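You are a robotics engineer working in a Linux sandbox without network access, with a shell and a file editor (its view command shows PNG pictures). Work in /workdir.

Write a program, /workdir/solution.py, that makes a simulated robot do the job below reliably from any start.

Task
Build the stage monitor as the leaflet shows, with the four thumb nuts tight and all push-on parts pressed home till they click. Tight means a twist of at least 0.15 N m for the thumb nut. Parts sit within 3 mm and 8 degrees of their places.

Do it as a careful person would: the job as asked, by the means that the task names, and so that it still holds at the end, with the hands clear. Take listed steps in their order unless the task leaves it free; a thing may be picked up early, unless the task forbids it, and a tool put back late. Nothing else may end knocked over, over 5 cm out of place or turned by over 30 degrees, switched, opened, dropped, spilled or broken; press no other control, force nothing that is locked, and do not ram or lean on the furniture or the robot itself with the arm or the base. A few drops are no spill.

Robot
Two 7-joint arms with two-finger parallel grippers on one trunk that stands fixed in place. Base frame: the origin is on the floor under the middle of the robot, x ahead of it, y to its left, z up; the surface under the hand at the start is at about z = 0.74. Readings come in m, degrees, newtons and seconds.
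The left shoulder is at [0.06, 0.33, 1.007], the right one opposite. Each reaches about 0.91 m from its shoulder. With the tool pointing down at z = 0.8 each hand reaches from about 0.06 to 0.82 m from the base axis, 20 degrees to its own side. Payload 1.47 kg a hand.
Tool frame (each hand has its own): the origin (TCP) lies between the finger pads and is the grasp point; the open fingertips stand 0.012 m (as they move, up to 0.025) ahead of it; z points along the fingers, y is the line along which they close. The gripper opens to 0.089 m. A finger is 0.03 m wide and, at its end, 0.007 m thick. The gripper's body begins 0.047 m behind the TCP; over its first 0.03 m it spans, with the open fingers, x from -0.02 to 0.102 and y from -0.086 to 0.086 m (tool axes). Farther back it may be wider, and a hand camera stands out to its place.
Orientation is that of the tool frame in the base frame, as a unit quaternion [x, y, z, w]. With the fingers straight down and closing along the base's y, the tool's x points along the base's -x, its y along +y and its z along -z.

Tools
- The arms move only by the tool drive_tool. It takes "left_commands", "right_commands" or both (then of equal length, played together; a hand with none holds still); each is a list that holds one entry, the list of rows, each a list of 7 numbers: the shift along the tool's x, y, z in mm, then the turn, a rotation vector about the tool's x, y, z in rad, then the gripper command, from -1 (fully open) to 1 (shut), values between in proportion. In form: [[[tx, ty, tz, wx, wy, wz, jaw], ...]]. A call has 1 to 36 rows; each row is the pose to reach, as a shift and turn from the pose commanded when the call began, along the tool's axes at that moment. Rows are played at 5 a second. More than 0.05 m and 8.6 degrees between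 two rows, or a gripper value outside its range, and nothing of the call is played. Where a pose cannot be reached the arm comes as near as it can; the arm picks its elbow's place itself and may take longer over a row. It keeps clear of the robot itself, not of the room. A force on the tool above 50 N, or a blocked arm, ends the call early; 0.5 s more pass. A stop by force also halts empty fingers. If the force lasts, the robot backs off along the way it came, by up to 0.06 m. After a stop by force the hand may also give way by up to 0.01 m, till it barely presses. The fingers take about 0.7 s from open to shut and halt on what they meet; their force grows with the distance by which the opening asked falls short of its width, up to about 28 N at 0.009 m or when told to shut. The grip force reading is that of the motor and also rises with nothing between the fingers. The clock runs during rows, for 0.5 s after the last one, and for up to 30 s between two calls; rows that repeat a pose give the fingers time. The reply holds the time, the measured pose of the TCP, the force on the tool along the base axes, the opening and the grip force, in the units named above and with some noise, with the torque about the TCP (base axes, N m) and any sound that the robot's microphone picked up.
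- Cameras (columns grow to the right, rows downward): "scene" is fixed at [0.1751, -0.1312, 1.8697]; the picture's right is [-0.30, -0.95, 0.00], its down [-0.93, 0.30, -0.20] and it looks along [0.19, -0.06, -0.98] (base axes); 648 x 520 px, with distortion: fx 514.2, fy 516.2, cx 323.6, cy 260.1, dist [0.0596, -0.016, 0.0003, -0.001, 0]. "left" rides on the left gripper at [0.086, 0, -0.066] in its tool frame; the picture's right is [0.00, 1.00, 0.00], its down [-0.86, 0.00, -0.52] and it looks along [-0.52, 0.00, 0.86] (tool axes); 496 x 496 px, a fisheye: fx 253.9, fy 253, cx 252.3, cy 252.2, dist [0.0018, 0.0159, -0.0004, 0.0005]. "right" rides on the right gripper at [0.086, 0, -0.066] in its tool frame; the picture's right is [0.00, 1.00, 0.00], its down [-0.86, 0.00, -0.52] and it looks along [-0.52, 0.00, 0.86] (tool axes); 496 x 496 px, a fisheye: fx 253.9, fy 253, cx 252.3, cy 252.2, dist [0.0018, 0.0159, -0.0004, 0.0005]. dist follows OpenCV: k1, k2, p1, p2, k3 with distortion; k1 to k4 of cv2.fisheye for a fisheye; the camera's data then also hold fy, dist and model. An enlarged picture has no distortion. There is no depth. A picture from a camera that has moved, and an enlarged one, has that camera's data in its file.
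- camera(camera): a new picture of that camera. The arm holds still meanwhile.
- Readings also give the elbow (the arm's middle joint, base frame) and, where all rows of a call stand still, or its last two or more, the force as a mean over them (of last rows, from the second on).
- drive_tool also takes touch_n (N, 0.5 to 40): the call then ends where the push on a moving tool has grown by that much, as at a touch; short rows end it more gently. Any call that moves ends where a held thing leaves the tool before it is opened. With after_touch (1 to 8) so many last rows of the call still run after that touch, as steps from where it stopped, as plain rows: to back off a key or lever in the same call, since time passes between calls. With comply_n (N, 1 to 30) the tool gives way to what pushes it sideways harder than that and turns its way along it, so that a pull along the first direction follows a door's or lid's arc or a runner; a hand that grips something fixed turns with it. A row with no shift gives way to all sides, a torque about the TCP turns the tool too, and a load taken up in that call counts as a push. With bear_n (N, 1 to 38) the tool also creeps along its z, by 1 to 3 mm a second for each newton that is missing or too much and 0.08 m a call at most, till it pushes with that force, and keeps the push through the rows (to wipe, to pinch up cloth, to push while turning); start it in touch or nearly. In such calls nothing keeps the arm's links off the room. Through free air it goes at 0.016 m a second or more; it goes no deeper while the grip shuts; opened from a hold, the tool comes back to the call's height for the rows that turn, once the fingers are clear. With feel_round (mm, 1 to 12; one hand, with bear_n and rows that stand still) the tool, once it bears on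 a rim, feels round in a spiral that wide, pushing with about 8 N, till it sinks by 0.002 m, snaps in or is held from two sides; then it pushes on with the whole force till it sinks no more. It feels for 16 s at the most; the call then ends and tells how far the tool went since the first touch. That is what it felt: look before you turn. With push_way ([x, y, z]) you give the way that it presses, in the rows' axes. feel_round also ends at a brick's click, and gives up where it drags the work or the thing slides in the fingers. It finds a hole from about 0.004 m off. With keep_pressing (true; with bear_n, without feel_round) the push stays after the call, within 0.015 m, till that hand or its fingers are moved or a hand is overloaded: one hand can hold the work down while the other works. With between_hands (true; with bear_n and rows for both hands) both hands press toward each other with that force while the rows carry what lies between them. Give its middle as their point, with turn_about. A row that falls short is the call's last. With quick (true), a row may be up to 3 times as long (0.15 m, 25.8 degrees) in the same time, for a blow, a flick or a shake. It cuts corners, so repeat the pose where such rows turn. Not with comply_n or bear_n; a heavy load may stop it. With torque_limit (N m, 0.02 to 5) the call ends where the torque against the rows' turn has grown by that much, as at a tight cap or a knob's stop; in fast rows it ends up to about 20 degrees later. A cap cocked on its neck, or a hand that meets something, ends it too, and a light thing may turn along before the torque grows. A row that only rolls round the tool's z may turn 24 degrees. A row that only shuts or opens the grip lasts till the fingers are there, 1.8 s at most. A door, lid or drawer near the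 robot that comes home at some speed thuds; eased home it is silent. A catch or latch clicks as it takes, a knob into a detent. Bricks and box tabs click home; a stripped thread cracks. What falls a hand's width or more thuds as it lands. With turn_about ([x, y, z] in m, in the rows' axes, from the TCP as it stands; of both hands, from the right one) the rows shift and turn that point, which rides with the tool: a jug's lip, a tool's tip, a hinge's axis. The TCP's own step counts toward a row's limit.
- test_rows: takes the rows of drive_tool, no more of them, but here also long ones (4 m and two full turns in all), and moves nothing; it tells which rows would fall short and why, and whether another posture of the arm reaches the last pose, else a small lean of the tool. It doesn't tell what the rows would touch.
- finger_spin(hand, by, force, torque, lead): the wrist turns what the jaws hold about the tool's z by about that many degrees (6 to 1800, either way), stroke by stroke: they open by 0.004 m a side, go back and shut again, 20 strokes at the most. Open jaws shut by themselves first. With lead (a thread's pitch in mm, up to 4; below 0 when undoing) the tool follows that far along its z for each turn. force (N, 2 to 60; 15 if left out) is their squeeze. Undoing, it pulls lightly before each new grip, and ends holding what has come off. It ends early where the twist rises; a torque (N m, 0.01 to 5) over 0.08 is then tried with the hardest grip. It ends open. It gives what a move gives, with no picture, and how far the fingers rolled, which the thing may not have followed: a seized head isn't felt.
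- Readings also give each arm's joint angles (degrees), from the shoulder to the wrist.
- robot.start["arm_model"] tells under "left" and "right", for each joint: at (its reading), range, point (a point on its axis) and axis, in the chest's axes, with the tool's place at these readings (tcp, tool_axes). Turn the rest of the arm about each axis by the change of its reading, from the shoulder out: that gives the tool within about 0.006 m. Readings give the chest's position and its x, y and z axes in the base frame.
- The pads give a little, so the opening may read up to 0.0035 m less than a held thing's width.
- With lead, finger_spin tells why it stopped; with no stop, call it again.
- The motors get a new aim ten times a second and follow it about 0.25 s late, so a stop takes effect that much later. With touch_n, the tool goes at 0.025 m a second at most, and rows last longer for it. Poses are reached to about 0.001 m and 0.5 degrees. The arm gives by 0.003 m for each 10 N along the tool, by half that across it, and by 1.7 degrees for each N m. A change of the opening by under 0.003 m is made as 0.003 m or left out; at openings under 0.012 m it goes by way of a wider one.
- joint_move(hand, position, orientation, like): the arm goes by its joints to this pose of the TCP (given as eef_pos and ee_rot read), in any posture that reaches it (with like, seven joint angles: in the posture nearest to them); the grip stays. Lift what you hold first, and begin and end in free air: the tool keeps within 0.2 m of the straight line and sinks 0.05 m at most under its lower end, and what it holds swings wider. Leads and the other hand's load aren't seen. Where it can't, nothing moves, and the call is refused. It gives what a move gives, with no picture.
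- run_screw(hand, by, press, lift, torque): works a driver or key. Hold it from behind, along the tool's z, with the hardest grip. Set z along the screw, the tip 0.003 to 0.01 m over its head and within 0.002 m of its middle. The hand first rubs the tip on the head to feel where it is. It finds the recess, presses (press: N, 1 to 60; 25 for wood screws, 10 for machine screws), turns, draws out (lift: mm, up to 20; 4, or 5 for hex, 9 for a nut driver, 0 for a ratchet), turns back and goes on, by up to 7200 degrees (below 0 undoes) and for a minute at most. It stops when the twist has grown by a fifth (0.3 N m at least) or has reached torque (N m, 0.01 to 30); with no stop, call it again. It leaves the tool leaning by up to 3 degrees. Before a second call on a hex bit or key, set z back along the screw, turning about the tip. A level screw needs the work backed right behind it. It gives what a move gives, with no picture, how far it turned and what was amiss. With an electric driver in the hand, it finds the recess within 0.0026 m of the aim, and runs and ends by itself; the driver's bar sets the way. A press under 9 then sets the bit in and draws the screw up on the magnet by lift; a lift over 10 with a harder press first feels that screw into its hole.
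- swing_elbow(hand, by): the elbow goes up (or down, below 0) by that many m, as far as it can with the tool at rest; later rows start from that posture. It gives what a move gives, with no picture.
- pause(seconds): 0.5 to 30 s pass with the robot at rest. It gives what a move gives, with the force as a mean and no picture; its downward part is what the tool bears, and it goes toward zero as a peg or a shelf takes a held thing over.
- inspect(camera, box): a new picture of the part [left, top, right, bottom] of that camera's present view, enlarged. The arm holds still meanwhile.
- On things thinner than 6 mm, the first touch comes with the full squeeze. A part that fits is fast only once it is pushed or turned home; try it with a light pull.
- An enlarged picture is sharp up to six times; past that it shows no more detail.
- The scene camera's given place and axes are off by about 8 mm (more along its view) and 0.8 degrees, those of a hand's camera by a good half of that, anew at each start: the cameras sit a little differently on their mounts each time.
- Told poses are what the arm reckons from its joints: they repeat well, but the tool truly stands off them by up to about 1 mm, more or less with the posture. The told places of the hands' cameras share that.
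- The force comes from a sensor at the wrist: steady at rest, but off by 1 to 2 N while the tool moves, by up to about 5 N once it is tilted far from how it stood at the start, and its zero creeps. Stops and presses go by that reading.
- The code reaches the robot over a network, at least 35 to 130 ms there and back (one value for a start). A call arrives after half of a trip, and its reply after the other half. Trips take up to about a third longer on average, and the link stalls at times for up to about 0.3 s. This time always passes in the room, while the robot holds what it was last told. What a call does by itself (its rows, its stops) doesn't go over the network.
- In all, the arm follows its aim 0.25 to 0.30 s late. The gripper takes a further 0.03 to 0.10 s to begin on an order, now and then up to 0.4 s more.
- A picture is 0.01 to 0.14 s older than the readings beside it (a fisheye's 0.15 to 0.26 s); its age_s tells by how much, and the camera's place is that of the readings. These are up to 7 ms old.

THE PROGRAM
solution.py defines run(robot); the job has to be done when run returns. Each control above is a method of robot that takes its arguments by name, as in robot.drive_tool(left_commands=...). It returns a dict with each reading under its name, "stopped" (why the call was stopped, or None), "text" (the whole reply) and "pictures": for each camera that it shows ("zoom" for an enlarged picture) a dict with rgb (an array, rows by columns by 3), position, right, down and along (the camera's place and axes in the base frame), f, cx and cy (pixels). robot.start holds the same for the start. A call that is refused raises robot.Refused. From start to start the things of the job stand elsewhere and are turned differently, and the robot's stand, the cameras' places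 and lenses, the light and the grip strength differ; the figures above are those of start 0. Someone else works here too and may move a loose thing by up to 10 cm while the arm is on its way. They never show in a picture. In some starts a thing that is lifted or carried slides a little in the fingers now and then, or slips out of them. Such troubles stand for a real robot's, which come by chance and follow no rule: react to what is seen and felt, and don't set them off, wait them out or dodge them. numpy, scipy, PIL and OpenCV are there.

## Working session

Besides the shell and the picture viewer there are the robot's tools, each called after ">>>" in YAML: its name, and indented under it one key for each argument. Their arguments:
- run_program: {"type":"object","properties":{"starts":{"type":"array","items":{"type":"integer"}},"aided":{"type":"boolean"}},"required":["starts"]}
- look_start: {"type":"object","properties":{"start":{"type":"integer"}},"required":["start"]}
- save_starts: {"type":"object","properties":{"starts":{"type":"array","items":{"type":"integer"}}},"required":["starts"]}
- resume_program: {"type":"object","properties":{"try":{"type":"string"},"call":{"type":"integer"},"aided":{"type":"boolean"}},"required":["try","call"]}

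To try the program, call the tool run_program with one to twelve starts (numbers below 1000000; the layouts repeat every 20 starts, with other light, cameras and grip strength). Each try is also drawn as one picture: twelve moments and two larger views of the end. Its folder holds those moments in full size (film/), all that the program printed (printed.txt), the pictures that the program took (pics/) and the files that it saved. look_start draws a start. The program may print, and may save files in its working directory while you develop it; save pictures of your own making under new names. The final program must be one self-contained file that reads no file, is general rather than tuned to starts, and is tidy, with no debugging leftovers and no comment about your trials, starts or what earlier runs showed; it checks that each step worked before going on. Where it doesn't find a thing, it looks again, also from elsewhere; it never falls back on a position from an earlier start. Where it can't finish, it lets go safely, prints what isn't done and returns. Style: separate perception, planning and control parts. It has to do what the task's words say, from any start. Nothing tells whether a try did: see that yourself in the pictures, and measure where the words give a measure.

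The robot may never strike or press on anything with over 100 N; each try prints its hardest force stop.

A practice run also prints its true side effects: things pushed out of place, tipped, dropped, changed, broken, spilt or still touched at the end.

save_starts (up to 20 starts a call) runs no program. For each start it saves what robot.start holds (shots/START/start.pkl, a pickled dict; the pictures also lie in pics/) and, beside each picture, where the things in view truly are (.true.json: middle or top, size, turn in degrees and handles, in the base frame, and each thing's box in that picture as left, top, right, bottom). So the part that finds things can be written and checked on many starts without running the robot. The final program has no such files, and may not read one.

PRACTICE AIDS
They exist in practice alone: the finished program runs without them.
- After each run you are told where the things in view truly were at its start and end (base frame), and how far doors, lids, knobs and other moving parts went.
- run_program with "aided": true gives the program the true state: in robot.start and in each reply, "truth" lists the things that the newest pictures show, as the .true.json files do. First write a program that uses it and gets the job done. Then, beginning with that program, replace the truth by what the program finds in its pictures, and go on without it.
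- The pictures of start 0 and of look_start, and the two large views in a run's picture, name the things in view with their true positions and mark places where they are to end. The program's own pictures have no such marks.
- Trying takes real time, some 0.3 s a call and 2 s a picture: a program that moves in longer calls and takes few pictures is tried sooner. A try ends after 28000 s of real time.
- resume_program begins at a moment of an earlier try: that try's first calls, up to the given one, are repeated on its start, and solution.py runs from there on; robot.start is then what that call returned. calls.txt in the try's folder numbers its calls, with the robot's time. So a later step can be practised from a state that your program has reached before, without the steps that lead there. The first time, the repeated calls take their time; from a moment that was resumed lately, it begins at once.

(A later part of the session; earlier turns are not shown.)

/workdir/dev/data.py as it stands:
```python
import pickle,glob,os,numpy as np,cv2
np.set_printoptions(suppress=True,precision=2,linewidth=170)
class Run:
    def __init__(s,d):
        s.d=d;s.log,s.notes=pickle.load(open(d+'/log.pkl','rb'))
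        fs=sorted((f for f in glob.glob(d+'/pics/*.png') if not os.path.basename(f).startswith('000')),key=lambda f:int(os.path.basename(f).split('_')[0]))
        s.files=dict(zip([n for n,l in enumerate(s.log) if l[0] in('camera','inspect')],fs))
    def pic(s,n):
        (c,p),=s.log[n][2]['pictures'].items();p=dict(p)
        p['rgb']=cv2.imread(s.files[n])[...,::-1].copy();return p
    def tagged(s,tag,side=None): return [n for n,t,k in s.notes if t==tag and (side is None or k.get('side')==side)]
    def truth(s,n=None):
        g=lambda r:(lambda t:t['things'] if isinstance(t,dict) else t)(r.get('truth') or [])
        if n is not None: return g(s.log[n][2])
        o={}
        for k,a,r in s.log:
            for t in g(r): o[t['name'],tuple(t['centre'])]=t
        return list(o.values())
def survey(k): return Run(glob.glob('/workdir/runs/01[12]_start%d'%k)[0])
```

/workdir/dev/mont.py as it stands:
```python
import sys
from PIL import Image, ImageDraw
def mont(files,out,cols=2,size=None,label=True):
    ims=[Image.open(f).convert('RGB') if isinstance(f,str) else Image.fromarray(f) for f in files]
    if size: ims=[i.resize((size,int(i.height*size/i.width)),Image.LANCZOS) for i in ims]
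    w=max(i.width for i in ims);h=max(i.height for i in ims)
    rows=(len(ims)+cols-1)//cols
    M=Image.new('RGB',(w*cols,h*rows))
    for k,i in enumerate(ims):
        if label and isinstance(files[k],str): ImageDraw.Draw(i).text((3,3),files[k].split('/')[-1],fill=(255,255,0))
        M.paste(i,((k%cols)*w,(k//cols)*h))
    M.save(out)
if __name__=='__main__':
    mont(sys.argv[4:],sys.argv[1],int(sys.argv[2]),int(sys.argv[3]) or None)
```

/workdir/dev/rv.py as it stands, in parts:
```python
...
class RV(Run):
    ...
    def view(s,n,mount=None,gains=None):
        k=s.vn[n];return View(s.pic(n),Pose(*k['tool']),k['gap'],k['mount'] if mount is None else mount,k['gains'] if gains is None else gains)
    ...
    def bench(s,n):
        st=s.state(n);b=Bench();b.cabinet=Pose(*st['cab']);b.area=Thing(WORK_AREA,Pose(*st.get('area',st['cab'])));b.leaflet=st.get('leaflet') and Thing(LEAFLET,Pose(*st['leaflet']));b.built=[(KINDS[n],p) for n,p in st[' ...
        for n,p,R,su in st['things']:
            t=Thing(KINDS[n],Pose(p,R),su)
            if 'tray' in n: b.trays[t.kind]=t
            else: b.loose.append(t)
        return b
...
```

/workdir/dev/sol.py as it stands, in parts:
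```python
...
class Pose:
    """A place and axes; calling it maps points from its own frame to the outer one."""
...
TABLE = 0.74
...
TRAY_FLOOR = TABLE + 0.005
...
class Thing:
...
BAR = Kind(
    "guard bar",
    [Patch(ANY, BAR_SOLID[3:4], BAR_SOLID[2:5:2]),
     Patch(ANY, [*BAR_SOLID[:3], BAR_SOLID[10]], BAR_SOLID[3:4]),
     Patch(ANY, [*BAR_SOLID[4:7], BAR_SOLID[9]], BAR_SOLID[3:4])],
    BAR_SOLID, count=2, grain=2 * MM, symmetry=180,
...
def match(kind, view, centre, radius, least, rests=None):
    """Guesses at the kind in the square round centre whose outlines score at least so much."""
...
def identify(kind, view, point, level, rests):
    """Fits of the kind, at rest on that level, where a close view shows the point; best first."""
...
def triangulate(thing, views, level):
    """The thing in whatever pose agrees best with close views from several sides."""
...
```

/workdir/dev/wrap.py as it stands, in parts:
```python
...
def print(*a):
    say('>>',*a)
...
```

```bash
cd /workdir; cat src/e_hand.py src/c1_view.py
```

```text
# ======================================================================================
# Control
# ======================================================================================

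class Hand:
    """Moves one arm and its gripper, and keeps their latest readings."""

    def __init__(self, robot, side):
        self.robot, self.side = robot, side
        self.arm, self.camera = Arm(robot.start, side), Camera(robot, side)
        self.jaw, self.clicks, self.parked = -1.0, 0, False
        self.read(robot.start)
        self.aim = self.pose  # the pose that was last commanded

    def read(self, reply):
        self.pose = Pose(reply[f"{self.side}_eef_pos"],
                         Rotation.from_quat(reply[f"{self.side}_ee_rot"]).as_matrix())
        self.joints = np.array(reply[f"{self.side}_joint angles"])
        self.gap = reply[f"{self.side}_finger_gap"]
        self.clicks += sum(text.count("snap") for text in reply["text"].splitlines()
                           if text.startswith("heard"))

    def order(self, control, aim, **arguments):
        """Calls a control that leads to aim (None if unknown); tells why it stopped, if it did."""
        try:
            reply = getattr(self.robot, control)(**arguments)
        except self.robot.Refused as refusal:
            if control == "joint_move":
                self.arm.refusals.append(aim.p)
            raise Refusal(f"the {self.side} arm refused a move: {refusal}") from refusal
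        self.read(reply)
        stopped = reply["stopped"] or ("out of reach" if "out of reach" in reply["text"] else "")
        self.aim = self.pose if stopped or aim is None else aim
        return stopped

    def drive(self, poses, **options):
        """Goes through the poses; tells why it stopped early, if so."""
        empty = self.jaw < 1 or self.gap < 3 * MM
        while poses:
            batch = poses[:36]
            steps = [self.aim.inverse() @ pose for pose in batch]
            rows = [[*(step.p / MM).tolist(), *Rotation.from_matrix(step.R).as_rotvec().tolist(),
                     self.jaw] for step in steps]
            stopped = self.order("drive_tool", None if "bear_n" in options else batch[-1],
                                 **{f"{self.side}_commands": [rows]}, **options)
            if empty and "left the tool" in stopped:
                # What open fingers have pressed on counts as held till they leave it.
                nearest = np.argmin([np.linalg.norm(pose.p - self.pose.p) for pose in batch])
                poses, empty = poses[nearest:], False
            elif stopped:
                return stopped
            else:
                poses = poses[36:]
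        return ""

    def expect(self, stopped, *reasons):
        """Tells whether a move stopped early for one of the reasons; any other is a mishap."""
        if stopped and not any(reason in stopped for reason in reasons):
            raise Mishap(f"the {self.side} hand's move ended early: {stopped}")
        return bool(stopped)

    def follow(self, poses):
        """Goes through the poses in free air and comes to rest."""
        goal = poses[-1]
        for tolerance in (1.5 * MM, 6 * MM):
            self.expect(self.drive([*poses, goal]))
            if np.linalg.norm(self.pose.p - goal.p) < tolerance:
                return
            # A push leaves the commanded pose off the one that was read; in free air they agree.
            self.aim, poses = self.pose, line(self.pose, goal, 0.03)
        raise Mishap(f"the {self.side} hand fell short of its aim")

    def glide(self, goal, step=0.03):
        self.follow(line(self.aim, goal, step))

    def swing(self, goal, joints):
        """Goes by the joints. If that meets something, the hand is drawn in for a tighter arc."""
        stopped = self.order("joint_move", goal, hand=self.side, like=joints.tolist(),
                             position=goal.p.tolist(),
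                             orientation=Rotation.from_matrix(goal.R).as_quat().tolist())
        if stopped:
            self.feel(self.pose.shifted(0.1 * self.arm.inward(self.pose.p)), 15, 5 * MM)
        self.expect(stopped)

    def feel(self, goal, force, step=3 * MM):
        """Moves toward the goal till it is there or pushes with the force; tells if it touched."""
        stopped = self.drive([*line(self.aim, goal, step), goal], touch_n=force)
        return self.expect(stopped, "changed by as much", "passed its limit")

    def feel_round(self, force, radius):
        """Bears down and circles till the load drops into its hole."""
        self.drive([self.aim] * 3, bear_n=force, feel_round=radius / MM,
                   push_way=(-UP @ self.aim.R).tolist())

    def push_down(self, force):
        """Pushes slowly up to the force or, with None, up to the arm's own limit of 50 N."""
        poses = [self.aim.shifted(-UP * depth) for depth in np.linspace(0, 0.045, 36)]
        stopped = self.drive(poses, **({"touch_n": force} if force else {}))
        self.expect(stopped, "changed by as much", "passed its limit", "blocked")

    def set_gap(self, gap):
        self.jaw = float(np.clip(1 - 2 * gap / FULL_GAP, -1, 1))
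        self.drive([self.aim] * 2)

    def holds(self, grip):
        return self.jaw == 1 and -grip.give < self.gap - grip.width < 2.5 * MM

    def screw(self, torque, pitch):
        """Turns what the fingers hold clockwise for a while; tells if the torque was reached."""
        stopped = self.order("finger_spin", None, hand=self.side, by=1800, force=15, torque=torque,
                             lead=pitch)
        self.jaw = float(np.clip(1 - 2 * self.gap / FULL_GAP, -1, 1))
        return self.expect(stopped, "torque asked")

    def look(self):
        self.order("pause", self.aim, seconds=0.5)
        return self.camera.glance(self.pose, self.gap)

    @property
    def shape(self):
        return hand_shape(round(self.gap, 3))

    @property
    def is_low(self):
        return self.pose(self.shape)[:, 2].min() < SWING_HEIGHT - 0.01


class Crew:
    """Both hands; moves them about the bench, one at a time."""

    def __init__(self, robot, bench):
        self.bench = bench
        self.hands = {side: Hand(robot, side) for side in TRAYS}
        self.planner = Planner({side: hand.arm for side, hand in self.hands.items()}, bench)
        self.working = self.hands["right"]

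    @property
    def clicks(self):
        return sum(hand.clicks for hand in self.hands.values())

    def call(self, side):
        """The hand of that side, with the other one out of its way."""
        for hand in self.hands.values():
            if hand.side != side and not hand.parked:
                for pose, joints in self.planner.parking(hand.side):
                    self.swing(hand, pose, joints)
                hand.parked = True
        self.working = self.wake(side)
        return self.working

    def wake(self, side):
        """The hand of that side, turned in again if it was parked."""
        hand = self.hands[side]
        was_parked, hand.parked = hand.parked, False
        for pose, joints in self.planner.parking(side)[:-1] if was_parked else ():
            hand.swing(pose, joints)
        return hand

    def carry(self, hand, goal, joints, load=()):
        """Goes to the goal over whatever is in the way; load is points of what is held."""
        shape = np.vstack([hand.shape, np.reshape(load, (-1, 3))])
        hand.follow(self.planner.route(hand.side, hand.aim, hand.joints, goal, joints, shape))

    def lower(self, hand, goal, joints, load=()):
        """Like carry, but feels its way down at the end; tells whether it touched something."""
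        self.carry(hand, goal.shifted(UP * 0.03), joints, load)
        return hand.feel(goal, 8, 5 * MM)

    def rise(self, hand):
        if hand.is_low:
            self.carry(hand, *self.planner.gate(hand.side, hand.aim, round(hand.gap, 3)))

    def back_off(self, hand):
        """Draws a hand gently out of what it has met: up, backward or toward its shoulder."""
        for way in (UP, -hand.pose.axis, unit(hand.arm.shoulder - hand.pose.p)):
            with suppress(Mishap):
                if not hand.is_low or not hand.feel(hand.pose.shifted(way * 0.04), 15, 5 * MM):
                    return

    def swing(self, hand, goal, joints):
        self.rise(hand)
        hand.swing(goal, joints)

    def approach(self, stance, gap):
        """Brings the empty hand well above the stance, with that opening."""
        hand = self.call(stance.side)
        self.rise(hand)
        hand.set_gap(gap)
        hand.swing(*self.planner.gate(stance.side, stance.tool, gap))
        return hand

    def look_at(self, target, heading, height, side=None):
        """A camera after a look down on the target, or None if no arm can get there."""
        for side in [side] if side else self.planner.sides(target):
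            if vantage := self.planner.vantage(side, target, heading, height):
                hand = self.call(side)
                with suppress(Refusal):
                    self.swing(hand, *vantage)
                    hand.look()
                    return hand.camera
        return None

    def look_round(self, target, count):
        """Yields a camera after each of so many close looks at the target from different sides."""
        cameras = (self.look_at(target, heading, max(target[2] + 0.15, 0.955))
                   for heading in (180, 60, -60, 120, -120, 0))
        return itertools.islice(filter(None, cameras), count)


# ======================================================================================
# Perception
# ======================================================================================

class View:
    """One picture of a hand's camera, with the lens and the fingers that show in it."""

    def __init__(self, picture, tool, gap, mount, gains):
        axes = np.transpose([picture["right"], picture["down"], picture["along"]])
        told = Pose(picture["position"], Rotation.from_matrix(axes).as_matrix())
        self.tool, self.camera = tool, told.nudged(mount)
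        self.gap, self.gains, self.rgb = gap, np.float32(gains), picture["rgb"]
        self.focal = np.array([picture["f"], picture.get("fy", picture["f"])])
        self.centre = np.array([picture["cx"], picture["cy"]])
        self.fisheye = picture["dist"] if picture.get("model") == "fisheye" else None

    def pixels(self, points):
        """Where points given in the camera's frame appear."""
        if self.fisheye is None:
            return points[..., :2] / np.maximum(points[..., 2:], 1e-6) * self.focal + self.centre
        radius = np.maximum(np.hypot(points[..., 0], points[..., 1]), 1e-9)
        angle = np.arctan2(radius, points[..., 2])
        bent = angle * np.polyval([*self.fisheye[::-1], 1], angle ** 2)
        return points[..., :2] * (bent / radius)[..., None] * self.focal + self.centre

    def project(self, points):
        return self.pixels(self.camera.local(points))

    def colours(self, pixels):
        """Balanced colours at a 2-D array of pixels."""
        return cv2.remap(self.rgb, np.float32(pixels), None, cv2.INTER_LINEAR) * self.gains

    def frames(self, pixels):
        """Which pixels lie in the picture."""
        inside = ((pixels > 1) & (pixels < np.array(self.rgb.shape[1::-1]) - 2)).all(-1)
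        if self.fisheye is not None:
            inside &= np.linalg.norm((pixels - self.centre) / self.focal, axis=-1) < 1.05
        return inside

    def unhidden(self, points, margin=1.5 * MM):
        """Which points, given in the camera's frame, are clear of the hand itself."""
        to_camera = self.camera.inverse() @ self.tool
        flat = points[..., :2] / np.maximum(points[..., 2:], 1e-6)
        clear = flat[..., 1] < 0.7
        for piece in map(to_camera, finger_pieces(self.gap)):
            clear &= beyond_hull(piece[:, :2] / piece[:, 2:], flat) > margin / 0.11
        return clear


def beyond_hull(corners, points):
    """About how far 2-D points lie outside the convex hull of corners; below 0 within it."""
    hull = corners[cv2.convexHull(np.float32(corners), returnPoints=False)[:, 0]]
    normals = unit(np.roll(hull, -1, 0) - hull) @ [[0, -1], [1, 0]]
    return (points @ normals.T - (hull * normals).sum(1)).max(-1)


def outline(pieces, eye, spacing, behind=()):
    """Points on the silhouette of convex pieces, and the outward direction at each."""
    middle = np.vstack(pieces).mean(0)
    sight = Pose(eye, turn_onto(UP, unit(middle - eye)))
    step = spacing / np.linalg.norm(middle - eye)

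    def flatten(points):
        local = sight.local(points)
        return local[:, :2] / np.maximum(local[:, 2:], 1e-3)

    flats, found = [flatten(piece) for piece in (*pieces, *behind)], []
    for piece, flat in zip(pieces, flats):
        order = cv2.convexHull(np.float32(flat), returnPoints=False)[:, 0]
        order = np.r_[order, order[0]]
        sides = np.diff(flat[order], axis=0)
        run = np.r_[0, np.cumsum(np.linalg.norm(sides, axis=1))]
        count = int(np.clip(run[-1] / step, 16, 120))
        at = (np.arange(count) + 0.5) * run[-1] / count
        points = np.transpose([np.interp(at, run, column) for column in piece[order].T])
        side = np.searchsorted(run, at) - 1
        normals = unit(sides[side]) @ [[0, -1], [1, 0]]
        outside = flatten(points) + normals * step * 0.4
        keep = np.ones(count, bool)
        for other in flats:
            if other is not flat:
                keep &= beyond_hull(other, outside) > 0
        outward = unit(np.cross(points - eye, np.diff(piece[order], axis=0)[side]))
        outward *= np.sign((outward * (normals @ sight.R.T[:2])).sum(1))[:, None]
        found.append(np.c_[points, outward][keep])
    found = np.vstack(found)
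    return found[:, :3], found[:, 3:]


class Edges:
    """The edges that a view shows near the outlines of patches that stand at a given pose."""

    def __init__(self, view, patches, seen, reach):
        self.view = view
        found = [self.search(patch, seen, reach) for patch in patches
                 if patch.shows_to(seen.inverse().p)]
        self.points, self.normals, self.levels, self.found = map(np.concatenate, zip(*found))
        self.weights = np.concatenate([np.full(len(f[0]), 1 / (len(f[0]) + 30)) for f in found])

    def search(self, patch, seen, reach):
        view = self.view
        points, outward = outline(patch.pieces, seen.inverse().p, 1.2 * MM, patch.behind)
        here, outward = seen(points), outward @ seen.R.T
        pixels = view.pixels(here)
        across = (view.pixels(here + outward * 1e-4) - pixels) / 1e-4
        keep = view.frames(pixels) & view.unhidden(here)
        points, pixels, across = points[keep], pixels[keep], across[keep]
        if not len(points):
            return points, pixels, np.zeros(0), np.zeros(0, bool)
        along = view.pixels(here[keep] + np.cross(unit(here), outward)[keep] * 1e-4) - pixels
        normals = unit(along) @ [[0, -1], [1, 0]]
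        normals /= (normals * across).sum(1)[:, None]
        pixel = 1 / np.median(np.linalg.norm(across, axis=1))
        step = max(0.6 * pixel, reach / 16)
        reach = max(reach, 2.5 * pixel, 1.2 * MM * patch.slack)
        offsets = np.arange(-reach - 3 * step, reach + 3.5 * step, step)
        probes = pixels[:, None] + offsets[:, None] * across[:, None]
        rgb = sum(view.colours(probes + k * unit(along)[:, None]) for k in (-1.5, 0, 1.5)) / 3
        rgb = ndimage.gaussian_filter1d(rgb, 1.3, axis=1, mode="nearest")
        drop = -np.gradient(patch.tone.measure(rgb), axis=1) * 4
        if not patch.tone.signed:
            drop = np.linalg.norm(drop, axis=-1)
        inner = drop[:, 1:-1]
        peaks = (inner >= drop[:, :-2]) & (inner > drop[:, 2:]) & (inner > 0.06)
        peaks &= view.frames(probes[:, 1:-1])
        merit = peaks * inner / (1 + (offsets[1:-1] / reach) ** 2 * 2)
        best, rows = merit.argmax(1) + 1, np.arange(len(points))
        before, top, after = (drop[rows, best + k] for k in (-1, 0, 1))
        shift = 0.5 * (before - after) / np.minimum(before - 2 * top + after, -1e-9)
        levels = (pixels * normals).sum(1) + offsets[best] + np.clip(shift, -1, 1) * step
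        return points, normals / patch.slack, levels / patch.slack, peaks.any(1)

    def misses(self, seen):
        """How far each outline point lies outside its edge; a miss of 1 m where it has none."""
        pixels = self.view.pixels(seen(self.points))
        return np.where(self.found, (pixels * self.normals).sum(1) - self.levels, 1.0)

    def support(self, seen):
        """The share of the visible outline that lies on an edge; small patches count more."""
        pixel = np.linalg.norm(seen(self.points), axis=1) / self.view.focal[0]
        tolerance = 0.7 * np.maximum(pixel, MM)
        return (abs(self.misses(seen)) < tolerance) @ self.weights / max(self.weights.sum(), 0.3)


def fit_outlines(patches, views, place, spread, reach):
    """Finds the x for which place(view, x), a pose in the camera's frame, fits all views.

    spread holds how far each entry of x may be from 0. Gives x and, for each view, the
    share of the visible outline that lies on an edge.
    """
    spread = np.array(spread, float)
    x, moves = np.zeros(len(spread)), np.diag(spread)[spread > 0]
    reaches = [reach]
    while reaches[-1] > 1.3 * MM or len(reaches) < 3:
        reaches.append(max(reaches[-1] * 0.6, 1.2 * MM))
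    for reach in reaches:
        edges = [Edges(view, patches, place(view, x), reach) for view in views]

        def misses(x):
            return np.concatenate([e.misses(place(e.view, x)) for e in edges])

        miss = misses(x)
        J = np.transpose([(misses(x + move * 1e-3) - miss) * 1e3 for move in moves])
        so_far, step = x[spread > 0] / spread[spread > 0], np.zeros(len(moves))
        for scale in reach * np.array([1, 0.5, 0.3, 0.2, 0.2]):
            weights = (miss < 0.5) / (1 + ((miss + J @ step) / scale) ** 2) ** 2 / (5 * scale) ** 2
            step = -np.linalg.solve(J.T * weights @ J + np.eye(len(moves)),
                                    J.T * weights @ miss + so_far)
        x = x + step @ moves
    return x, np.array([e.support(place(e.view, x)) for e in edges])


def adjust(thing, views, pivot, spread, reach):
    """The thing fitted to the views; spread is in mm and degrees, in the pivot's axes."""
    offset = pivot.inverse() @ thing.pose
    x, support = fit_outlines(thing.kind.looks(thing.pose), views,
                              lambda view, x: view.camera.inverse() @ pivot.nudged(x) @ offset,
                              np.r_[np.array(spread[:3]) * MM, np.radians(spread[3:])], reach)
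    return Thing(thing.kind, pivot.nudged(x) @ offset, min(support.mean(), support[-1]))


def best(things):
    return max(things, key=lambda thing: thing.support)


def calibrate(views, cabinet, spread):
    """The camera's offset on its mount, and the cabinet's pose, from views at several headings."""
    def place(view, x):
        return view.camera.nudged(x[:6]).inverse() @ cabinet.nudged(x[6:])

    spreads = [0.01] * 3 + [0.02] * 3 + [spread, spread, 0, 0, 0, spread * 10]
    x, support = fit_outlines(CABINET.patches, views, place, spreads, 14 * MM)
    return x[:6], cabinet.nudged(x[6:]), support


def colour_gains(view, cabinet):
    """Channel gains that give the baffle its usual colour."""
    points = cabinet(block(np.arange(-85, 86, 5), np.arange(-40, 6, 5), (0,)))
    pixels = view.project(points[view.unhidden(view.camera.local(points), 0.005)])
    return np.float32(view.gains * WOOD / np.median(view.colours(pixels[None])[0], axis=0))
```

```bash
cd /workdir; ls runs | tail -20; cat dev/rv.py; cat dev/probe.py; grep -a '^# ' runs/025_start155/log.txt | awk '/DROPPED|slipped/{f=1} f' | head -150
```

```text
024_start114
024_start115
024_start116
024_start117
024_start118
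024_start121
024_start124
024_start127
025_start142
025_start143
025_start144
025_start145
025_start150
025_start151
025_start152
025_start153
025_start154
025_start155
025_start158
025_start160
from data import *
from sol import *
import sol
from mont import mont
KINDS={k.name:k for k in [*LEAFLET_ORDER,*TRAYS.values(),CABINET]}
class RV(Run):
    def __init__(s,d):
        super().__init__(d if '/' in d else '/workdir/runs/'+d);s.vn={n:k for n,t,k in s.notes if t=='view'};s.adj=[(n,k) for n,t,k in s.notes if t=='adjust']
    def view(s,n,mount=None,gains=None):
        k=s.vn[n];return View(s.pic(n),Pose(*k['tool']),k['gap'],k['mount'] if mount is None else mount,k['gains'] if gains is None else gains)
    def state(s,n):
        st=[k for m,t,k in s.notes if t=='state' and m<=n][-1];return st
    def bench(s,n):
        st=s.state(n);b=Bench();b.cabinet=Pose(*st['cab']);b.area=Thing(WORK_AREA,Pose(*st.get('area',st['cab'])));b.leaflet=st.get('leaflet') and Thing(LEAFLET,Pose(*st['leaflet']));b.built=[(KINDS[n],p) for n,p in st['built']]
        for n,p,R,su in st['things']:
            t=Thing(KINDS[n],Pose(p,R),su)
            if 'tray' in n: b.trays[t.kind]=t
            else: b.loose.append(t)
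        return b
    def planner(s,b): return Planner({h:Arm(s.log[0][2],h) for h in('left','right')},b)
def ov(v,things,up=1):
    im=np.uint8(np.clip(v.rgb*v.gains,0,255))[...,::-1];im=cv2.resize(im,None,fx=up,fy=up)
    for t,c in things:
        for p in t.kind.looks(t.pose):
            P,_=outline(p.pieces,t.pose.local(v.camera.p),1.2e-3,p.behind)
            for u in (v.project(t.pose(P))+.5)*up-.5: cv2.circle(im,tuple(np.int32(np.clip(u,-9e3,9e3)*8)),6,c,-1,shift=3)
    return im
def showadj(r,n,who=None,up=1):
    out=[]
    for m,k in r.adj:
        if m==n and (who is None or who==k['who']):
            K=KINDS[k['kind']];out.append(ov(r.view(k['views'][-1]),[(Thing(K,Pose(*k['a'])),(0,0,255)),(Thing(K,Pose(*k['b'])),(0,255,0))],up))
    return out
def grid(ims,cols,path='/tmp/a.png',size=None):
    if size: ims=[cv2.resize(i,(size,size),interpolation=cv2.INTER_AREA) for i in ims]
    ims=list(ims)+[ims[0]*0]*(-len(ims)%cols);cv2.imwrite(path,np.vstack([np.hstack(ims[i:i+cols]) for i in range(0,len(ims),cols)]))


# ---------------------------------------------------------------- dev probes
import base64 as _b64
def _f(v,n=1): return '['+' '.join('%.*f'%(n,x) for x in v)+']'
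def _pp(P): return (P.p.copy(),P.R.copy())
def _wrap(owner,name,after=None,before=None):
    f=owner[name] if isinstance(owner,dict) else getattr(owner,name)
    def g(*a,**k):
        if before: before(*a,**k)
        t=_tm.process_time();r=f(*a,**k);_wrap.dt=_tm.process_time()-t
        if after: after(r,*a,**k)
        return r
    if isinstance(owner,dict): owner[name]=g
    else: setattr(owner,name,g)
def _viewinit(r,v,picture,tool,gap,mount,gains):
    v.n=Logged.me.n;note('view',tool=_pp(tool),gap=gap,mount=np.array(mount),gains=np.array(gains))
_wrap(View,'__init__',_viewinit)
_last=[]
def _adj(r,thing,views,pivot,spread,reach):
    import sys
    k=2
    while sys._getframe(k).f_code.co_name in('refine','<listcomp>','<genexpr>','best','g'): k+=1
    who=sys._getframe(k).f_code.co_name
    if who!='triangulate': note('adjust',who=who,kind=thing.kind.name,views=[v.n for v in views],a=_pp(thing.pose),b=_pp(r.pose),pivot=_pp(pivot),spread=spread,reach=reach,support=r.support)
    _last.append(r)
    if who in('identify','check','search_racks','triangulate','shows_seated','find_tray'): return
    x=pivot.inverse()@r.pose@thing.pose.inverse()@pivot
    say(who,thing.kind.name,[v.n for v in views],'s%.2f'%r.support,_f(x.p*1e3),_f(Rotation.from_matrix(x.R).as_rotvec(degrees=True)),'at',_f(r.middle*1e3),'t%.0f'%r.tilt)
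_wrap(globals(),'adjust',_adj)
def _seated(r,b,c,kind,place):
    off=lambda t:b.seat(place).local(t.middle)-kind.middle
    t=max(_last,key=lambda t:t.support-np.hypot(*off(t)[:2])/.02);say('seated',kind.name,Logged.me.n,r,'s%.2f'%t.support,_f(off(t)*1e3),'t%.1f'%t.tilt)
_wrap(Bench,'shows_seated',_seated,lambda *a:_last.clear())
_td=lambda t:'%s %s t%.0f s%.2f'%(t.kind.name,_f(t.middle*1e3,0),t.tilt,t.support)
def _tri(r,t,views,level):
    say('study',_td(t),[v.n for v in views],'->',_td(r),'%.1fs'%_wrap.dt);note('study',kind=t.kind.name,a=_pp(t.pose),b=_pp(r.pose),views=[v.n for v in views],level=level,support=r.support)
_wrap(globals(),'triangulate',_tri)
_wrap(Bench,'admit',before=lambda b,t,v:b.built and say('admit',_td(t)))
_wrap(globals(),'calibrate',lambda r,*a:say('calib',_f(r[0][:3]*1e3),_f(np.degrees(r[0][3:]),2),_f(r[1].p*1e3),'%.2f'%r[1].heading,_f(r[2],2)))
_wrap(globals(),'find_leaflet',lambda r,*a:say('board',r and (_f(r.pose.p,3),round(r.pose.heading))))
_wrap(Scout,'search',lambda r,s,kinds,c,centre,thorough:say('search',_f(centre,2),'%.0fs'%_wrap.dt,'missing',[k.name for k in SEARCH_ORDER if s.bench.missing(k)],'weak',[_td(t) for t in s.bench.loose if t.support<.65]))
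def _desc(m):
    return '%s %s t%.0f c%.1f(g%.1f p%.1f u%.1f) gap%.0f h%.0f/%.0f t%.0f/%.0f lift%.1f'%(m.pick.side[0],_f(m.thing.middle*1e3,0),m.thing.tilt,m.cost,m.grip.cost,m.pick.cost,m.put.cost,m.grip.gap*1e3,m.pick.tool.heading,m.put.tool.heading,angle_between(m.pick.tool.axis,-UP),angle_between(m.put.tool.axis,-UP),m.put.lift*1e3)
_wrap(Carrier,'pick',before=lambda s,m:say('PICK',_desc(m)))
_wrap(Carrier,'set_down',before=lambda s,p,j:say('SETDOWN',_f(p.p*1e3)))
def _state(s):
    b=s.bench
    return dict(cab=_pp(b.cabinet),area=_pp(b.area.pose),things=[(t.kind.name,*_pp(t.pose),t.support) for t in [*b.trays.values(),*b.loose]],leaflet=b.leaflet and _pp(b.leaflet.pose),built=[(k.name,p) for k,p in b.built],
      hands={n:(h.camera.mount,h.camera.gains,h.jaw,h.parked) for n,h in s.crew.hands.items()})
def _fit(s,kind,place): say('====',kind.name,place,'call',Logged.me.n,'t %.0f'%Logged.me.t);note('state',**_state(s));Logged.me.save(False)
_wrap(Builder,'fit',before=_fit)
_wrap(Builder,'gauge',lambda r,s,h,home:say('gauge %.1f'%(r*1e3),'clicks',s.crew.clicks-s.clicks_before))
def _feel(r,h,goal,force,step=0): 
    if r or force<8: say('   feel',force,'short %.1f'%((h.pose.p[2]-goal.p[2])*1e3),'side',_f((h.pose.p-goal.p)[:2]*1e3),'T' if r else '')
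_wrap(Hand,'feel',_feel)
def _letgo(c):
    say('LETGO',_td(c.load.thing),'above aim %.1f'%((c.load.thing.pose.p[2]-c.load.move.aim.p[2])*1e3))
_wrap(Carrier,'let_go',before=_letgo)
RESUME=None
def _restore(scout):
    st=_pk.loads(_b64.b64decode(RESUME));b=scout.bench;K={k.name:k for k in [*LEAFLET_ORDER,*TRAYS.values()]}
    b.cabinet=Pose(*st['cab']);b.area=Thing(WORK_AREA,Pose(*st['area']));b.leaflet=st['leaflet'] and Thing(LEAFLET,Pose(*st['leaflet']));b.built=[(K[n],p) for n,p in st['built']]
    for n,p,R,s in st['things']:
        t=Thing(K[n],Pose(p,R),s)
        if 'tray' in n: b.trays[t.kind]=t
        else: b.loose.append(t)
    for n,(m,g,j,p) in st['hands'].items():
        h=scout.crew.hands[n];h.camera.mount,h.camera.gains,h.jaw,h.parked=m,g,j,p
    scout.calibrated=set(TRAYS);done=list(b.built)
    f=Builder.fit
    Builder.fit=lambda s,k,p:None if (k,p) in done else f(s,k,p)
_gb=Scout.get_bearings
Scout.get_bearings=lambda s:_restore(s) if RESUME else _gb(s)
def _traced(f):
    def g(*a):
        try: return f(*a)
        except Mishap: raise
        except Exception:
            import traceback;say('BUG',traceback.format_exc()[-900:]);raise
    return g
_persist0=Builder.persist
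Builder.persist=lambda s,name,task,*step:_persist0(s,name,_traced(task),*step)
```

```bash
cd /workdir; grep -an '' runs/025_start155/log.txt | grep -a '# \|>>' | awk '/==== guard bar/{f=1} f' | cut -c1-220 | head -130; ls runs/025_start155 | head; wc -l runs/025_start155/calls.txt
```

```text
627:# ==== guard bar (0, 39, -11) call 483 t 1330
628:# PICK l [452 -89 771] t0 c2.5(g1.2 p0.0 u1.1) gap20 h176/-180 t12/12 lift1.9
634:# sight guard bar [490] s0.76 [1.0 0.0 -0.1] [-0.2 0.1 -0.3] at [453.5 -88.8 770.9] t0
638:# sight guard bar [490, 495] s0.85 [0.0 -0.1 0.0] [-0.1 -0.0 0.0] at [453.6 -88.9 770.9] t0
640:#    feel 5 short 0.4 side [-0.0 0.4] 
643:# >> guard bar: the left hand's move ended early: stopped in row 4 (left hand): the held thing left the tool; the commanded pose is now the measured one
644:# LETGO guard bar [451 -129 863] t0 s1.00 above aim 11.2
647:# ==== guard bar (0, 39, -11) call 500 t 1362
650:# admit guard bar [455 -47 771] t0 s0.77
651:# admit guard bar [455 -47 771] t0 s0.73
652:# search [0.45 -0.13 0.74] 49s missing ['guard bar'] weak []
655:# admit guard bar [455 -47 771] t0 s0.67
656:# admit guard bar [455 -47 771] t0 s0.67
657:# search [0.45 -0.13 0.74] 81s missing ['guard bar'] weak []
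660:# admit guard bar [456 -47 771] t0 s0.91
661:# search [0.41 0.04 0.74] 31s missing ['guard bar'] weak []
664:# admit guard bar [455 -47 771] t0 s0.83
671:# study guard bar [446 -158 751] t69 s0.36 [544, 548, 552] -> guard bar [440 -159 876] t22 s0.37 24.7s
672:# search [0.42 0.01 0.74] 64s missing ['guard bar'] weak []
675:# admit guard bar [455 -47 771] t0 s0.87
676:# search [0.32 0.16 0.74] 24s missing ['guard bar'] weak []
679:# admit guard bar [456 -47 771] t0 s0.71
680:# search [0.52 0.16 0.74] 24s missing ['guard bar'] weak []
683:# admit guard bar [456 -47 771] t0 s0.61
684:# search [0.56 -0.09 0.74] 58s missing ['guard bar'] weak []
687:# admit guard bar [457 -47 771] t0 s0.80
688:# search [0.28 -0.09 0.74] 26s missing ['guard bar'] weak []
691:# admit guard bar [455 -47 771] t0 s0.77
692:# search [0.42 0.01 0.74] 38s missing ['guard bar'] weak []
697:# admit guard bar [456 -47 771] t0 s0.92
698:# admit guard bar [456 -47 771] t0 s0.92
705:# study guard bar [433 -438 857] t135 s0.40 [617, 621, 625] -> guard bar [414 -460 863] t19 s0.27 23.0s
706:# search [0.44 -0.30 0.84] 108s missing ['guard bar'] weak []
709:# admit guard bar [455 -47 771] t0 s0.88
710:# admit guard bar [455 -47 771] t0 s0.90
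717:# study guard bar [669 -465 757] t131 s0.61 [649, 653, 657] -> guard bar [669 -447 761] t3 s0.48 22.1s
718:# search [0.44 -0.30 0.84] 91s missing ['guard bar'] weak []
721:# search [0.29 -0.37 0.74] 51s missing ['guard bar'] weak []
726:# admit guard bar [456 -47 771] t0 s0.85
727:# admit guard bar [456 -47 771] t0 s0.85
728:# search [0.29 -0.23 0.74] 45s missing ['guard bar'] weak []
739:# study guard bar [691 -398 751] t111 s0.56 [698, 702, 706] -> guard bar [704 -424 768] t2 s0.44 23.6s
748:# study guard bar [730 -249 757] t129 s0.53 [712, 716, 720] -> guard bar [730 -245 761] t133 s0.45 25.3s
749:# search [0.59 -0.35 0.74] 137s missing ['guard bar'] weak []
752:# admit guard bar [455 -47 771] t0 s0.72
753:# admit guard bar [455 -47 771] t0 s0.71
754:# search [0.59 -0.25 0.74] 48s missing ['guard bar'] weak []
759:# search [0.43 -0.65 0.74] 31s missing ['guard bar'] weak []
762:# search [0.43 -0.62 0.74] 31s missing ['guard bar'] weak []
765:# search [0.33 -0.77 0.74] 23s missing ['guard bar'] weak []
768:# search [0.53 -0.77 0.74] 32s missing ['guard bar'] weak []
777:# study guard bar [654 -445 757] t128 s0.36 [783, 787, 791] -> guard bar [669 -442 761] t2 s0.51 25.4s
778:# search [0.57 -0.52 0.74] 82s missing ['guard bar'] weak []
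781:# search [0.29 -0.52 0.74] 24s missing ['guard bar'] weak []
784:# search [0.43 -0.62 0.74] 42s missing ['guard bar'] weak []
785:# PICK l [456 -47 771] t0 c3.0(g1.2 p0.1 u1.4) gap20 h-4/-180 t12/12 lift1.9
791:# sight guard bar [819] s0.82 [-1.9 0.1 -0.7] [-0.1 -0.3 -0.1] at [454.1 -47.0 770.3] t0
795:# sight guard bar [819, 824] s0.76 [-0.2 0.1 -0.3] [-0.0 0.0 -0.0] at [453.9 -47.0 770.0] t0
797:#    feel 5 short -0.3 side [-0.2 0.3] 
802:# fit cabinet [830] s0.94 [-0.7 -0.1 -0.0] [0.0 0.0 0.0] at [439.1 -304.5 798.5] t0
803:# fit cabinet [830] s0.94 [-0.7 -0.1 0.0] [0.0 0.0 0.0] at [439.1 -304.5 798.5] t0
804:# fit cabinet [830] s0.94 [0.0 0.0 -0.0] [0.0 0.0 -0.0] at [439.1 -304.5 798.5] t0
805:# sight_load guard bar [831] s0.99 [-0.1 -0.0 -0.1] [-0.0 -0.7 -0.3] at [440.2 -265.6 869.7] t1
808:#    feel 4 short 6.4 side [0.8 0.1] T
810:# LETGO guard bar [439 -266 852] t1 s1.00 above aim 0.0
818:# fit cabinet [842] s0.88 [-0.5 -0.1 -0.3] [0.0 0.0 0.1] at [438.7 -304.6 798.2] t0
819:# fit cabinet [842] s0.92 [-0.5 -0.1 -0.4] [0.0 0.0 0.1] at [438.6 -304.6 798.1] t0
820:# fit cabinet [842] s0.97 [-0.0 -0.1 -0.1] [0.0 0.0 0.0] at [438.6 -304.7 798.0] t0
821:# seated guard bar 843 True s0.82 [-0.3 0.1 2.2] t0.2
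824:#    feel 4 short 6.9 side [1.1 0.4] T
825:# gauge 1.9 clicks 0
832:#    feel 4 short 5.8 side [0.1 0.3] T
833:# gauge 0.8 clicks 1
836:# fit cabinet [854] s0.94 [0.1 0.0 -0.4] [0.0 0.0 0.0] at [438.7 -304.6 798.1] t0
837:# fit cabinet [854] s0.94 [0.0 -0.0 -0.4] [0.0 0.0 0.0] at [438.7 -304.7 798.1] t0
838:# fit cabinet [854] s0.94 [-0.0 -0.1 -0.2] [0.0 0.0 -0.0] at [438.7 -304.8 797.9] t0
839:# seated guard bar 855 True s0.79 [-0.1 0.3 0.3] t0.1
840:# ==== guard bar (0, 85, -11) call 855 t 2807
853:# study guard bar [661 -409 757] t135 s0.68 [877, 881, 885] -> guard bar [685 -385 764] t1 s0.51 24.7s
860:# study guard bar [432 -434 856] t131 s0.41 [889, 893, 897] -> guard bar [423 -444 858] t42 s0.25 22.7s
861:# search [0.44 -0.27 0.84] 111s missing ['guard bar'] weak []
872:# study guard bar [416 -260 857] t131 s0.53 [917, 921, 925] -> guard bar [441 -266 861] t0 s0.40 24.2s
873:# search [0.44 -0.27 0.84] 82s missing ['guard bar'] weak []
876:# search [0.42 0.04 0.74] 33s missing ['guard bar'] weak []
879:# search [0.42 0.01 0.74] 34s missing ['guard bar'] weak []
882:# search [0.32 0.16 0.74] 24s missing ['guard bar'] weak []
885:# search [0.52 0.16 0.74] 22s missing ['guard bar'] weak []
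894:# study guard bar [516 -198 846] t94 s0.35 [963, 967, 971] -> guard bar [538 -220 875] t5 s0.25 24.9s
895:# search [0.56 -0.09 0.74] 79s missing ['guard bar'] weak []
898:# search [0.28 -0.09 0.74] 28s missing ['guard bar'] weak []
901:# search [0.42 0.01 0.74] 37s missing ['guard bar'] weak []
912:# study guard bar [668 -492 746] t94 s0.37 [1010, 1014, 1018] -> guard bar [690 -468 762] t1 s0.37 24.3s
913:# search [0.44 -0.30 0.84] 100s missing ['guard bar'] weak []
924:# study guard bar [417 -278 851] t110 s0.38 [1045, 1049, 1053] -> guard bar [433 -267 867] t4 s0.39 25.1s
931:# study guard bar [358 -244 851] t70 s0.36 [1057, 1061, 1065] -> guard bar [361 -274 883] t2 s0.22 26.3s
932:# search [0.44 -0.30 0.84] 141s missing ['guard bar'] weak []
945:# study guard bar [425 -266 857] t130 s0.37 [1086, 1090, 1094] -> guard bar [434 -267 867] t3 s0.43 25.5s
952:# study guard bar [462 -172 857] t133 s0.36 [1098, 1102, 1106] -> guard bar [442 -159 875] t20 s0.28 21.8s
953:# search [0.29 -0.38 0.74] 112s missing ['guard bar'] weak []
956:# search [0.29 -0.24 0.74] 45s missing ['guard bar'] weak []
969:# study guard bar [736 -240 751] t112 s0.52 [1134, 1138, 1142] -> guard bar [737 -231 756] t111 s0.49 22.7s
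976:# study guard bar [382 -262 857] t132 s0.49 [1146, 1150, 1154] -> guard bar [405 -253 857] t44 s0.32 24.3s
983:# study guard bar [394 -265 851] t110 s0.46 [1158, 1162, 1166] -> guard bar [414 -253 857] t43 s0.40 23.5s
984:# search [0.59 -0.35 0.74] 147s missing ['guard bar'] weak []
993:# study guard bar [429 -274 851] t110 s0.56 [1179, 1183, 1187] -> guard bar [435 -266 864] t4 s0.41 20.6s
1000:# study guard bar [361 -217 846] t93 s0.40 [1191, 1195, 1199] -> guard bar [357 -232 864] t2 s0.27 19.2s
1001:# search [0.59 -0.25 0.74] 91s missing ['guard bar'] weak []
1006:# search [0.43 -0.65 0.74] 24s missing ['guard bar'] weak []
1015:# study guard bar [221 -482 751] t69 s0.35 [1226, 1230, 1234] -> guard bar [217 -502 767] t11 s0.44 21.2s
1016:# search [0.43 -0.62 0.74] 50s missing ['guard bar'] weak []
1019:# search [0.33 -0.77 0.74] 20s missing ['guard bar'] weak []
1028:# study guard bar [684 -513 757] t130 s0.37 [1256, 1260, 1264] -> guard bar [686 -492 760] t1 s0.32 22.0s
1029:# search [0.53 -0.77 0.74] 51s missing ['guard bar'] weak []
1032:# search [0.57 -0.52 0.74] 43s missing ['guard bar'] weak []
1035:# search [0.29 -0.52 0.74] 25s missing ['guard bar'] weak []
1038:# search [0.43 -0.62 0.74] 27s missing ['guard bar'] weak []
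1039:# >> guard bar: it is nowhere to be seen
1040:# ==== guard bar (0, 85, -11) call 1290 t 4492
1053:# study guard bar [659 -409 757] t132 s0.63 [1314, 1318, 1322] -> guard bar [685 -385 763] t0 s0.52 25.2s
1060:# study guard bar [431 -433 857] t130 s0.41 [1326, 1330, 1334] -> guard bar [437 -446 859] t36 s0.28 24.7s
1061:# search [0.44 -0.27 0.84] 117s missing ['guard bar'] weak []
1072:# study guard bar [418 -287 851] t71 s0.36 [1354, 1358, 1362] -> guard bar [434 -267 864] t4 s0.40 24.0s
1073:# search [0.44 -0.27 0.84] 80s missing ['guard bar'] weak []
1076:# search [0.42 0.04 0.74] 32s missing ['guard bar'] weak []
1079:# search [0.41 0.01 0.74] 32s missing ['guard bar'] weak []
1082:# search [0.31 0.16 0.74] 23s missing ['guard bar'] weak []
1085:# search [0.51 0.16 0.74] 21s missing ['guard bar'] weak []
1088:# search [0.55 -0.09 0.74] 51s missing ['guard bar'] weak []
1091:# search [0.27 -0.09 0.74] 23s missing ['guard bar'] weak []
1094:# search [0.41 0.01 0.74] 34s missing ['guard bar'] weak []
calls.txt
film
film.png
log.pkl
log.txt
pics
printed.txt
solution.py
4192 runs/025_start155/calls.txt
```

```bash
cd /workdir; dev/build.sh dev/probe.py >/dev/null 2>&1; cat dev/build.sh; cat > /tmp/prof.py <<'E'
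from rv import *
import cProfile,pstats,time
r=RV('025_start155');b=r.bench(500)
wide=r.view(503);c=np.array([.45,-.13,TRAY_FLOOR])
rests=[*BAR.rests,*BAR.tumbles]
def a():
    return [g for x,y in itertools.product((-.125,.125),repeat=2) for g in match(BAR,wide,c+(x,y,0),.125,.3,rests)]
def bb():
    return identify(BAR,r.view(544),np.array([.446,-.158,.751]),TABLE,rests)
def cc():
    t=[k for n,t,k in r.notes if t=='study' and 544 in k['views']][0]
    return triangulate(Thing(BAR,Pose(*t['a'])),[r.view(n) for n in t['views']],t['level'])
for f in (a,bb,cc):
    p=cProfile.Profile();t=time.process_time();p.enable();f();p.disable();print(f.__name__,time.process_time()-t)
    pstats.Stats(p).sort_stats('cumtime').print_stats(14)
E
dev/py /tmp/prof.py 2>&1 | grep -v '^$' | cut -c1-150
```

```text
#!/bin/bash
# usage: build.sh [extra files...]  -> solution.py with dev logging
cd /workdir; cat src/*.py "$@" dev/wrap.py > solution.py; cat src/*.py > dev/sol.py; python3 -c "import ast;ast.parse(open('solution.py').read())"
a 25.853146902000002
         9942759 function calls (9942758 primitive calls) in 25.889 seconds
   Ordered by: cumulative time
   List reduced from 193 to 14 due to restriction <14>
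   ncalls  tottime  percall  cumtime  percall filename:lineno(function)
        1    0.000    0.000   25.889   25.889 /tmp/prof.py:6(a)
        4    0.050    0.012   25.889    6.472 /workdir/dev/sol.py:727(match)
     3360    0.079    0.000   12.280    0.004 {built-in method builtins.sum}
     1680    0.334    0.000   12.221    0.007 /workdir/dev/sol.py:703(stencils)
     5040    0.029    0.000   12.111    0.002 /workdir/dev/sol.py:741(<genexpr>)
     3360   11.886    0.004   11.886    0.004 {matchTemplate}
     3360    1.374    0.000   11.024    0.003 /workdir/dev/sol.py:521(outline)
   137792    1.621    0.000    5.556    0.000 /workdir/dev/sol.py:514(beyond_hull)
   191552    0.605    0.000    1.690    0.000 /workdir/dev/sol.py:25(unit)
   519236    1.103    0.000    1.103    0.000 {method 'reduce' of 'numpy.ufunc' objects}
bb 4.497781028000002
         2487497 function calls in 4.498 seconds
   Ordered by: cumulative time
   List reduced from 220 to 14 due to restriction <14>
   ncalls  tottime  percall  cumtime  percall filename:lineno(function)
        1    0.000    0.000    4.498    4.498 /tmp/prof.py:8(bb)
        1    0.000    0.000    4.489    4.489 /workdir/dev/sol.py:781(identify)
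        4    0.004    0.001    4.488    1.122 /workdir/dev/sol.py:727(match)
      420    0.074    0.000    2.865    0.007 /workdir/dev/sol.py:703(stencils)
      840    0.312    0.000    2.613    0.003 /workdir/dev/sol.py:521(outline)
      840    0.006    0.000    1.535    0.002 {built-in method builtins.sum}
     1260    0.003    0.000    1.510    0.001 /workdir/dev/sol.py:741(<genexpr>)
      840    1.477    0.002    1.477    0.002 {matchTemplate}
    34472    0.402    0.000    1.384    0.000 /workdir/dev/sol.py:514(beyond_hull)
    47912    0.148    0.000    0.414    0.000 /workdir/dev/sol.py:25(unit)
   129896    0.279    0.000    0.279    0.000 {method 'reduce' of 'numpy.ufunc' objects}
cc 27.932824200000002
         16299287 function calls in 27.973 seconds
   Ordered by: cumulative time
   List reduced from 271 to 14 due to restriction <14>
   ncalls  tottime  percall  cumtime  percall filename:lineno(function)
        1    0.002    0.002   27.973   27.973 /tmp/prof.py:10(cc)
        1    0.000    0.000   27.943   27.943 /workdir/dev/sol.py:816(triangulate)
        3    0.003    0.001   24.292    8.097 /workdir/dev/sol.py:781(identify)
       24    0.032    0.001   22.806    0.950 /workdir/dev/sol.py:727(match)
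     7241    2.075    0.000   16.006    0.002 /workdir/dev/sol.py:521(outline)
     2364    0.438    0.000   14.984    0.006 /workdir/dev/sol.py:703(stencils)
   193296    2.338    0.000    8.011    0.000 /workdir/dev/sol.py:514(beyond_hull)
     6066    0.063    0.000    7.562    0.001 {built-in method builtins.sum}
     6303    0.022    0.000    7.106    0.001 /workdir/dev/sol.py:741(<genexpr>)
     3939    6.901    0.002    6.901    0.002 {matchTemplate}
       75    0.002    0.000    5.124    0.068 /workdir/dev/sol.py:637(adjust)
       75    0.053    0.001    5.117    0.068 /workdir/dev/sol.py:609(fit_outlines)
      596    0.021    0.000    4.758    0.008 /workdir/dev/sol.py:557(__init__)
     1724    0.227    0.000    4.698    0.003 /workdir/dev/sol.py:564(search)
```

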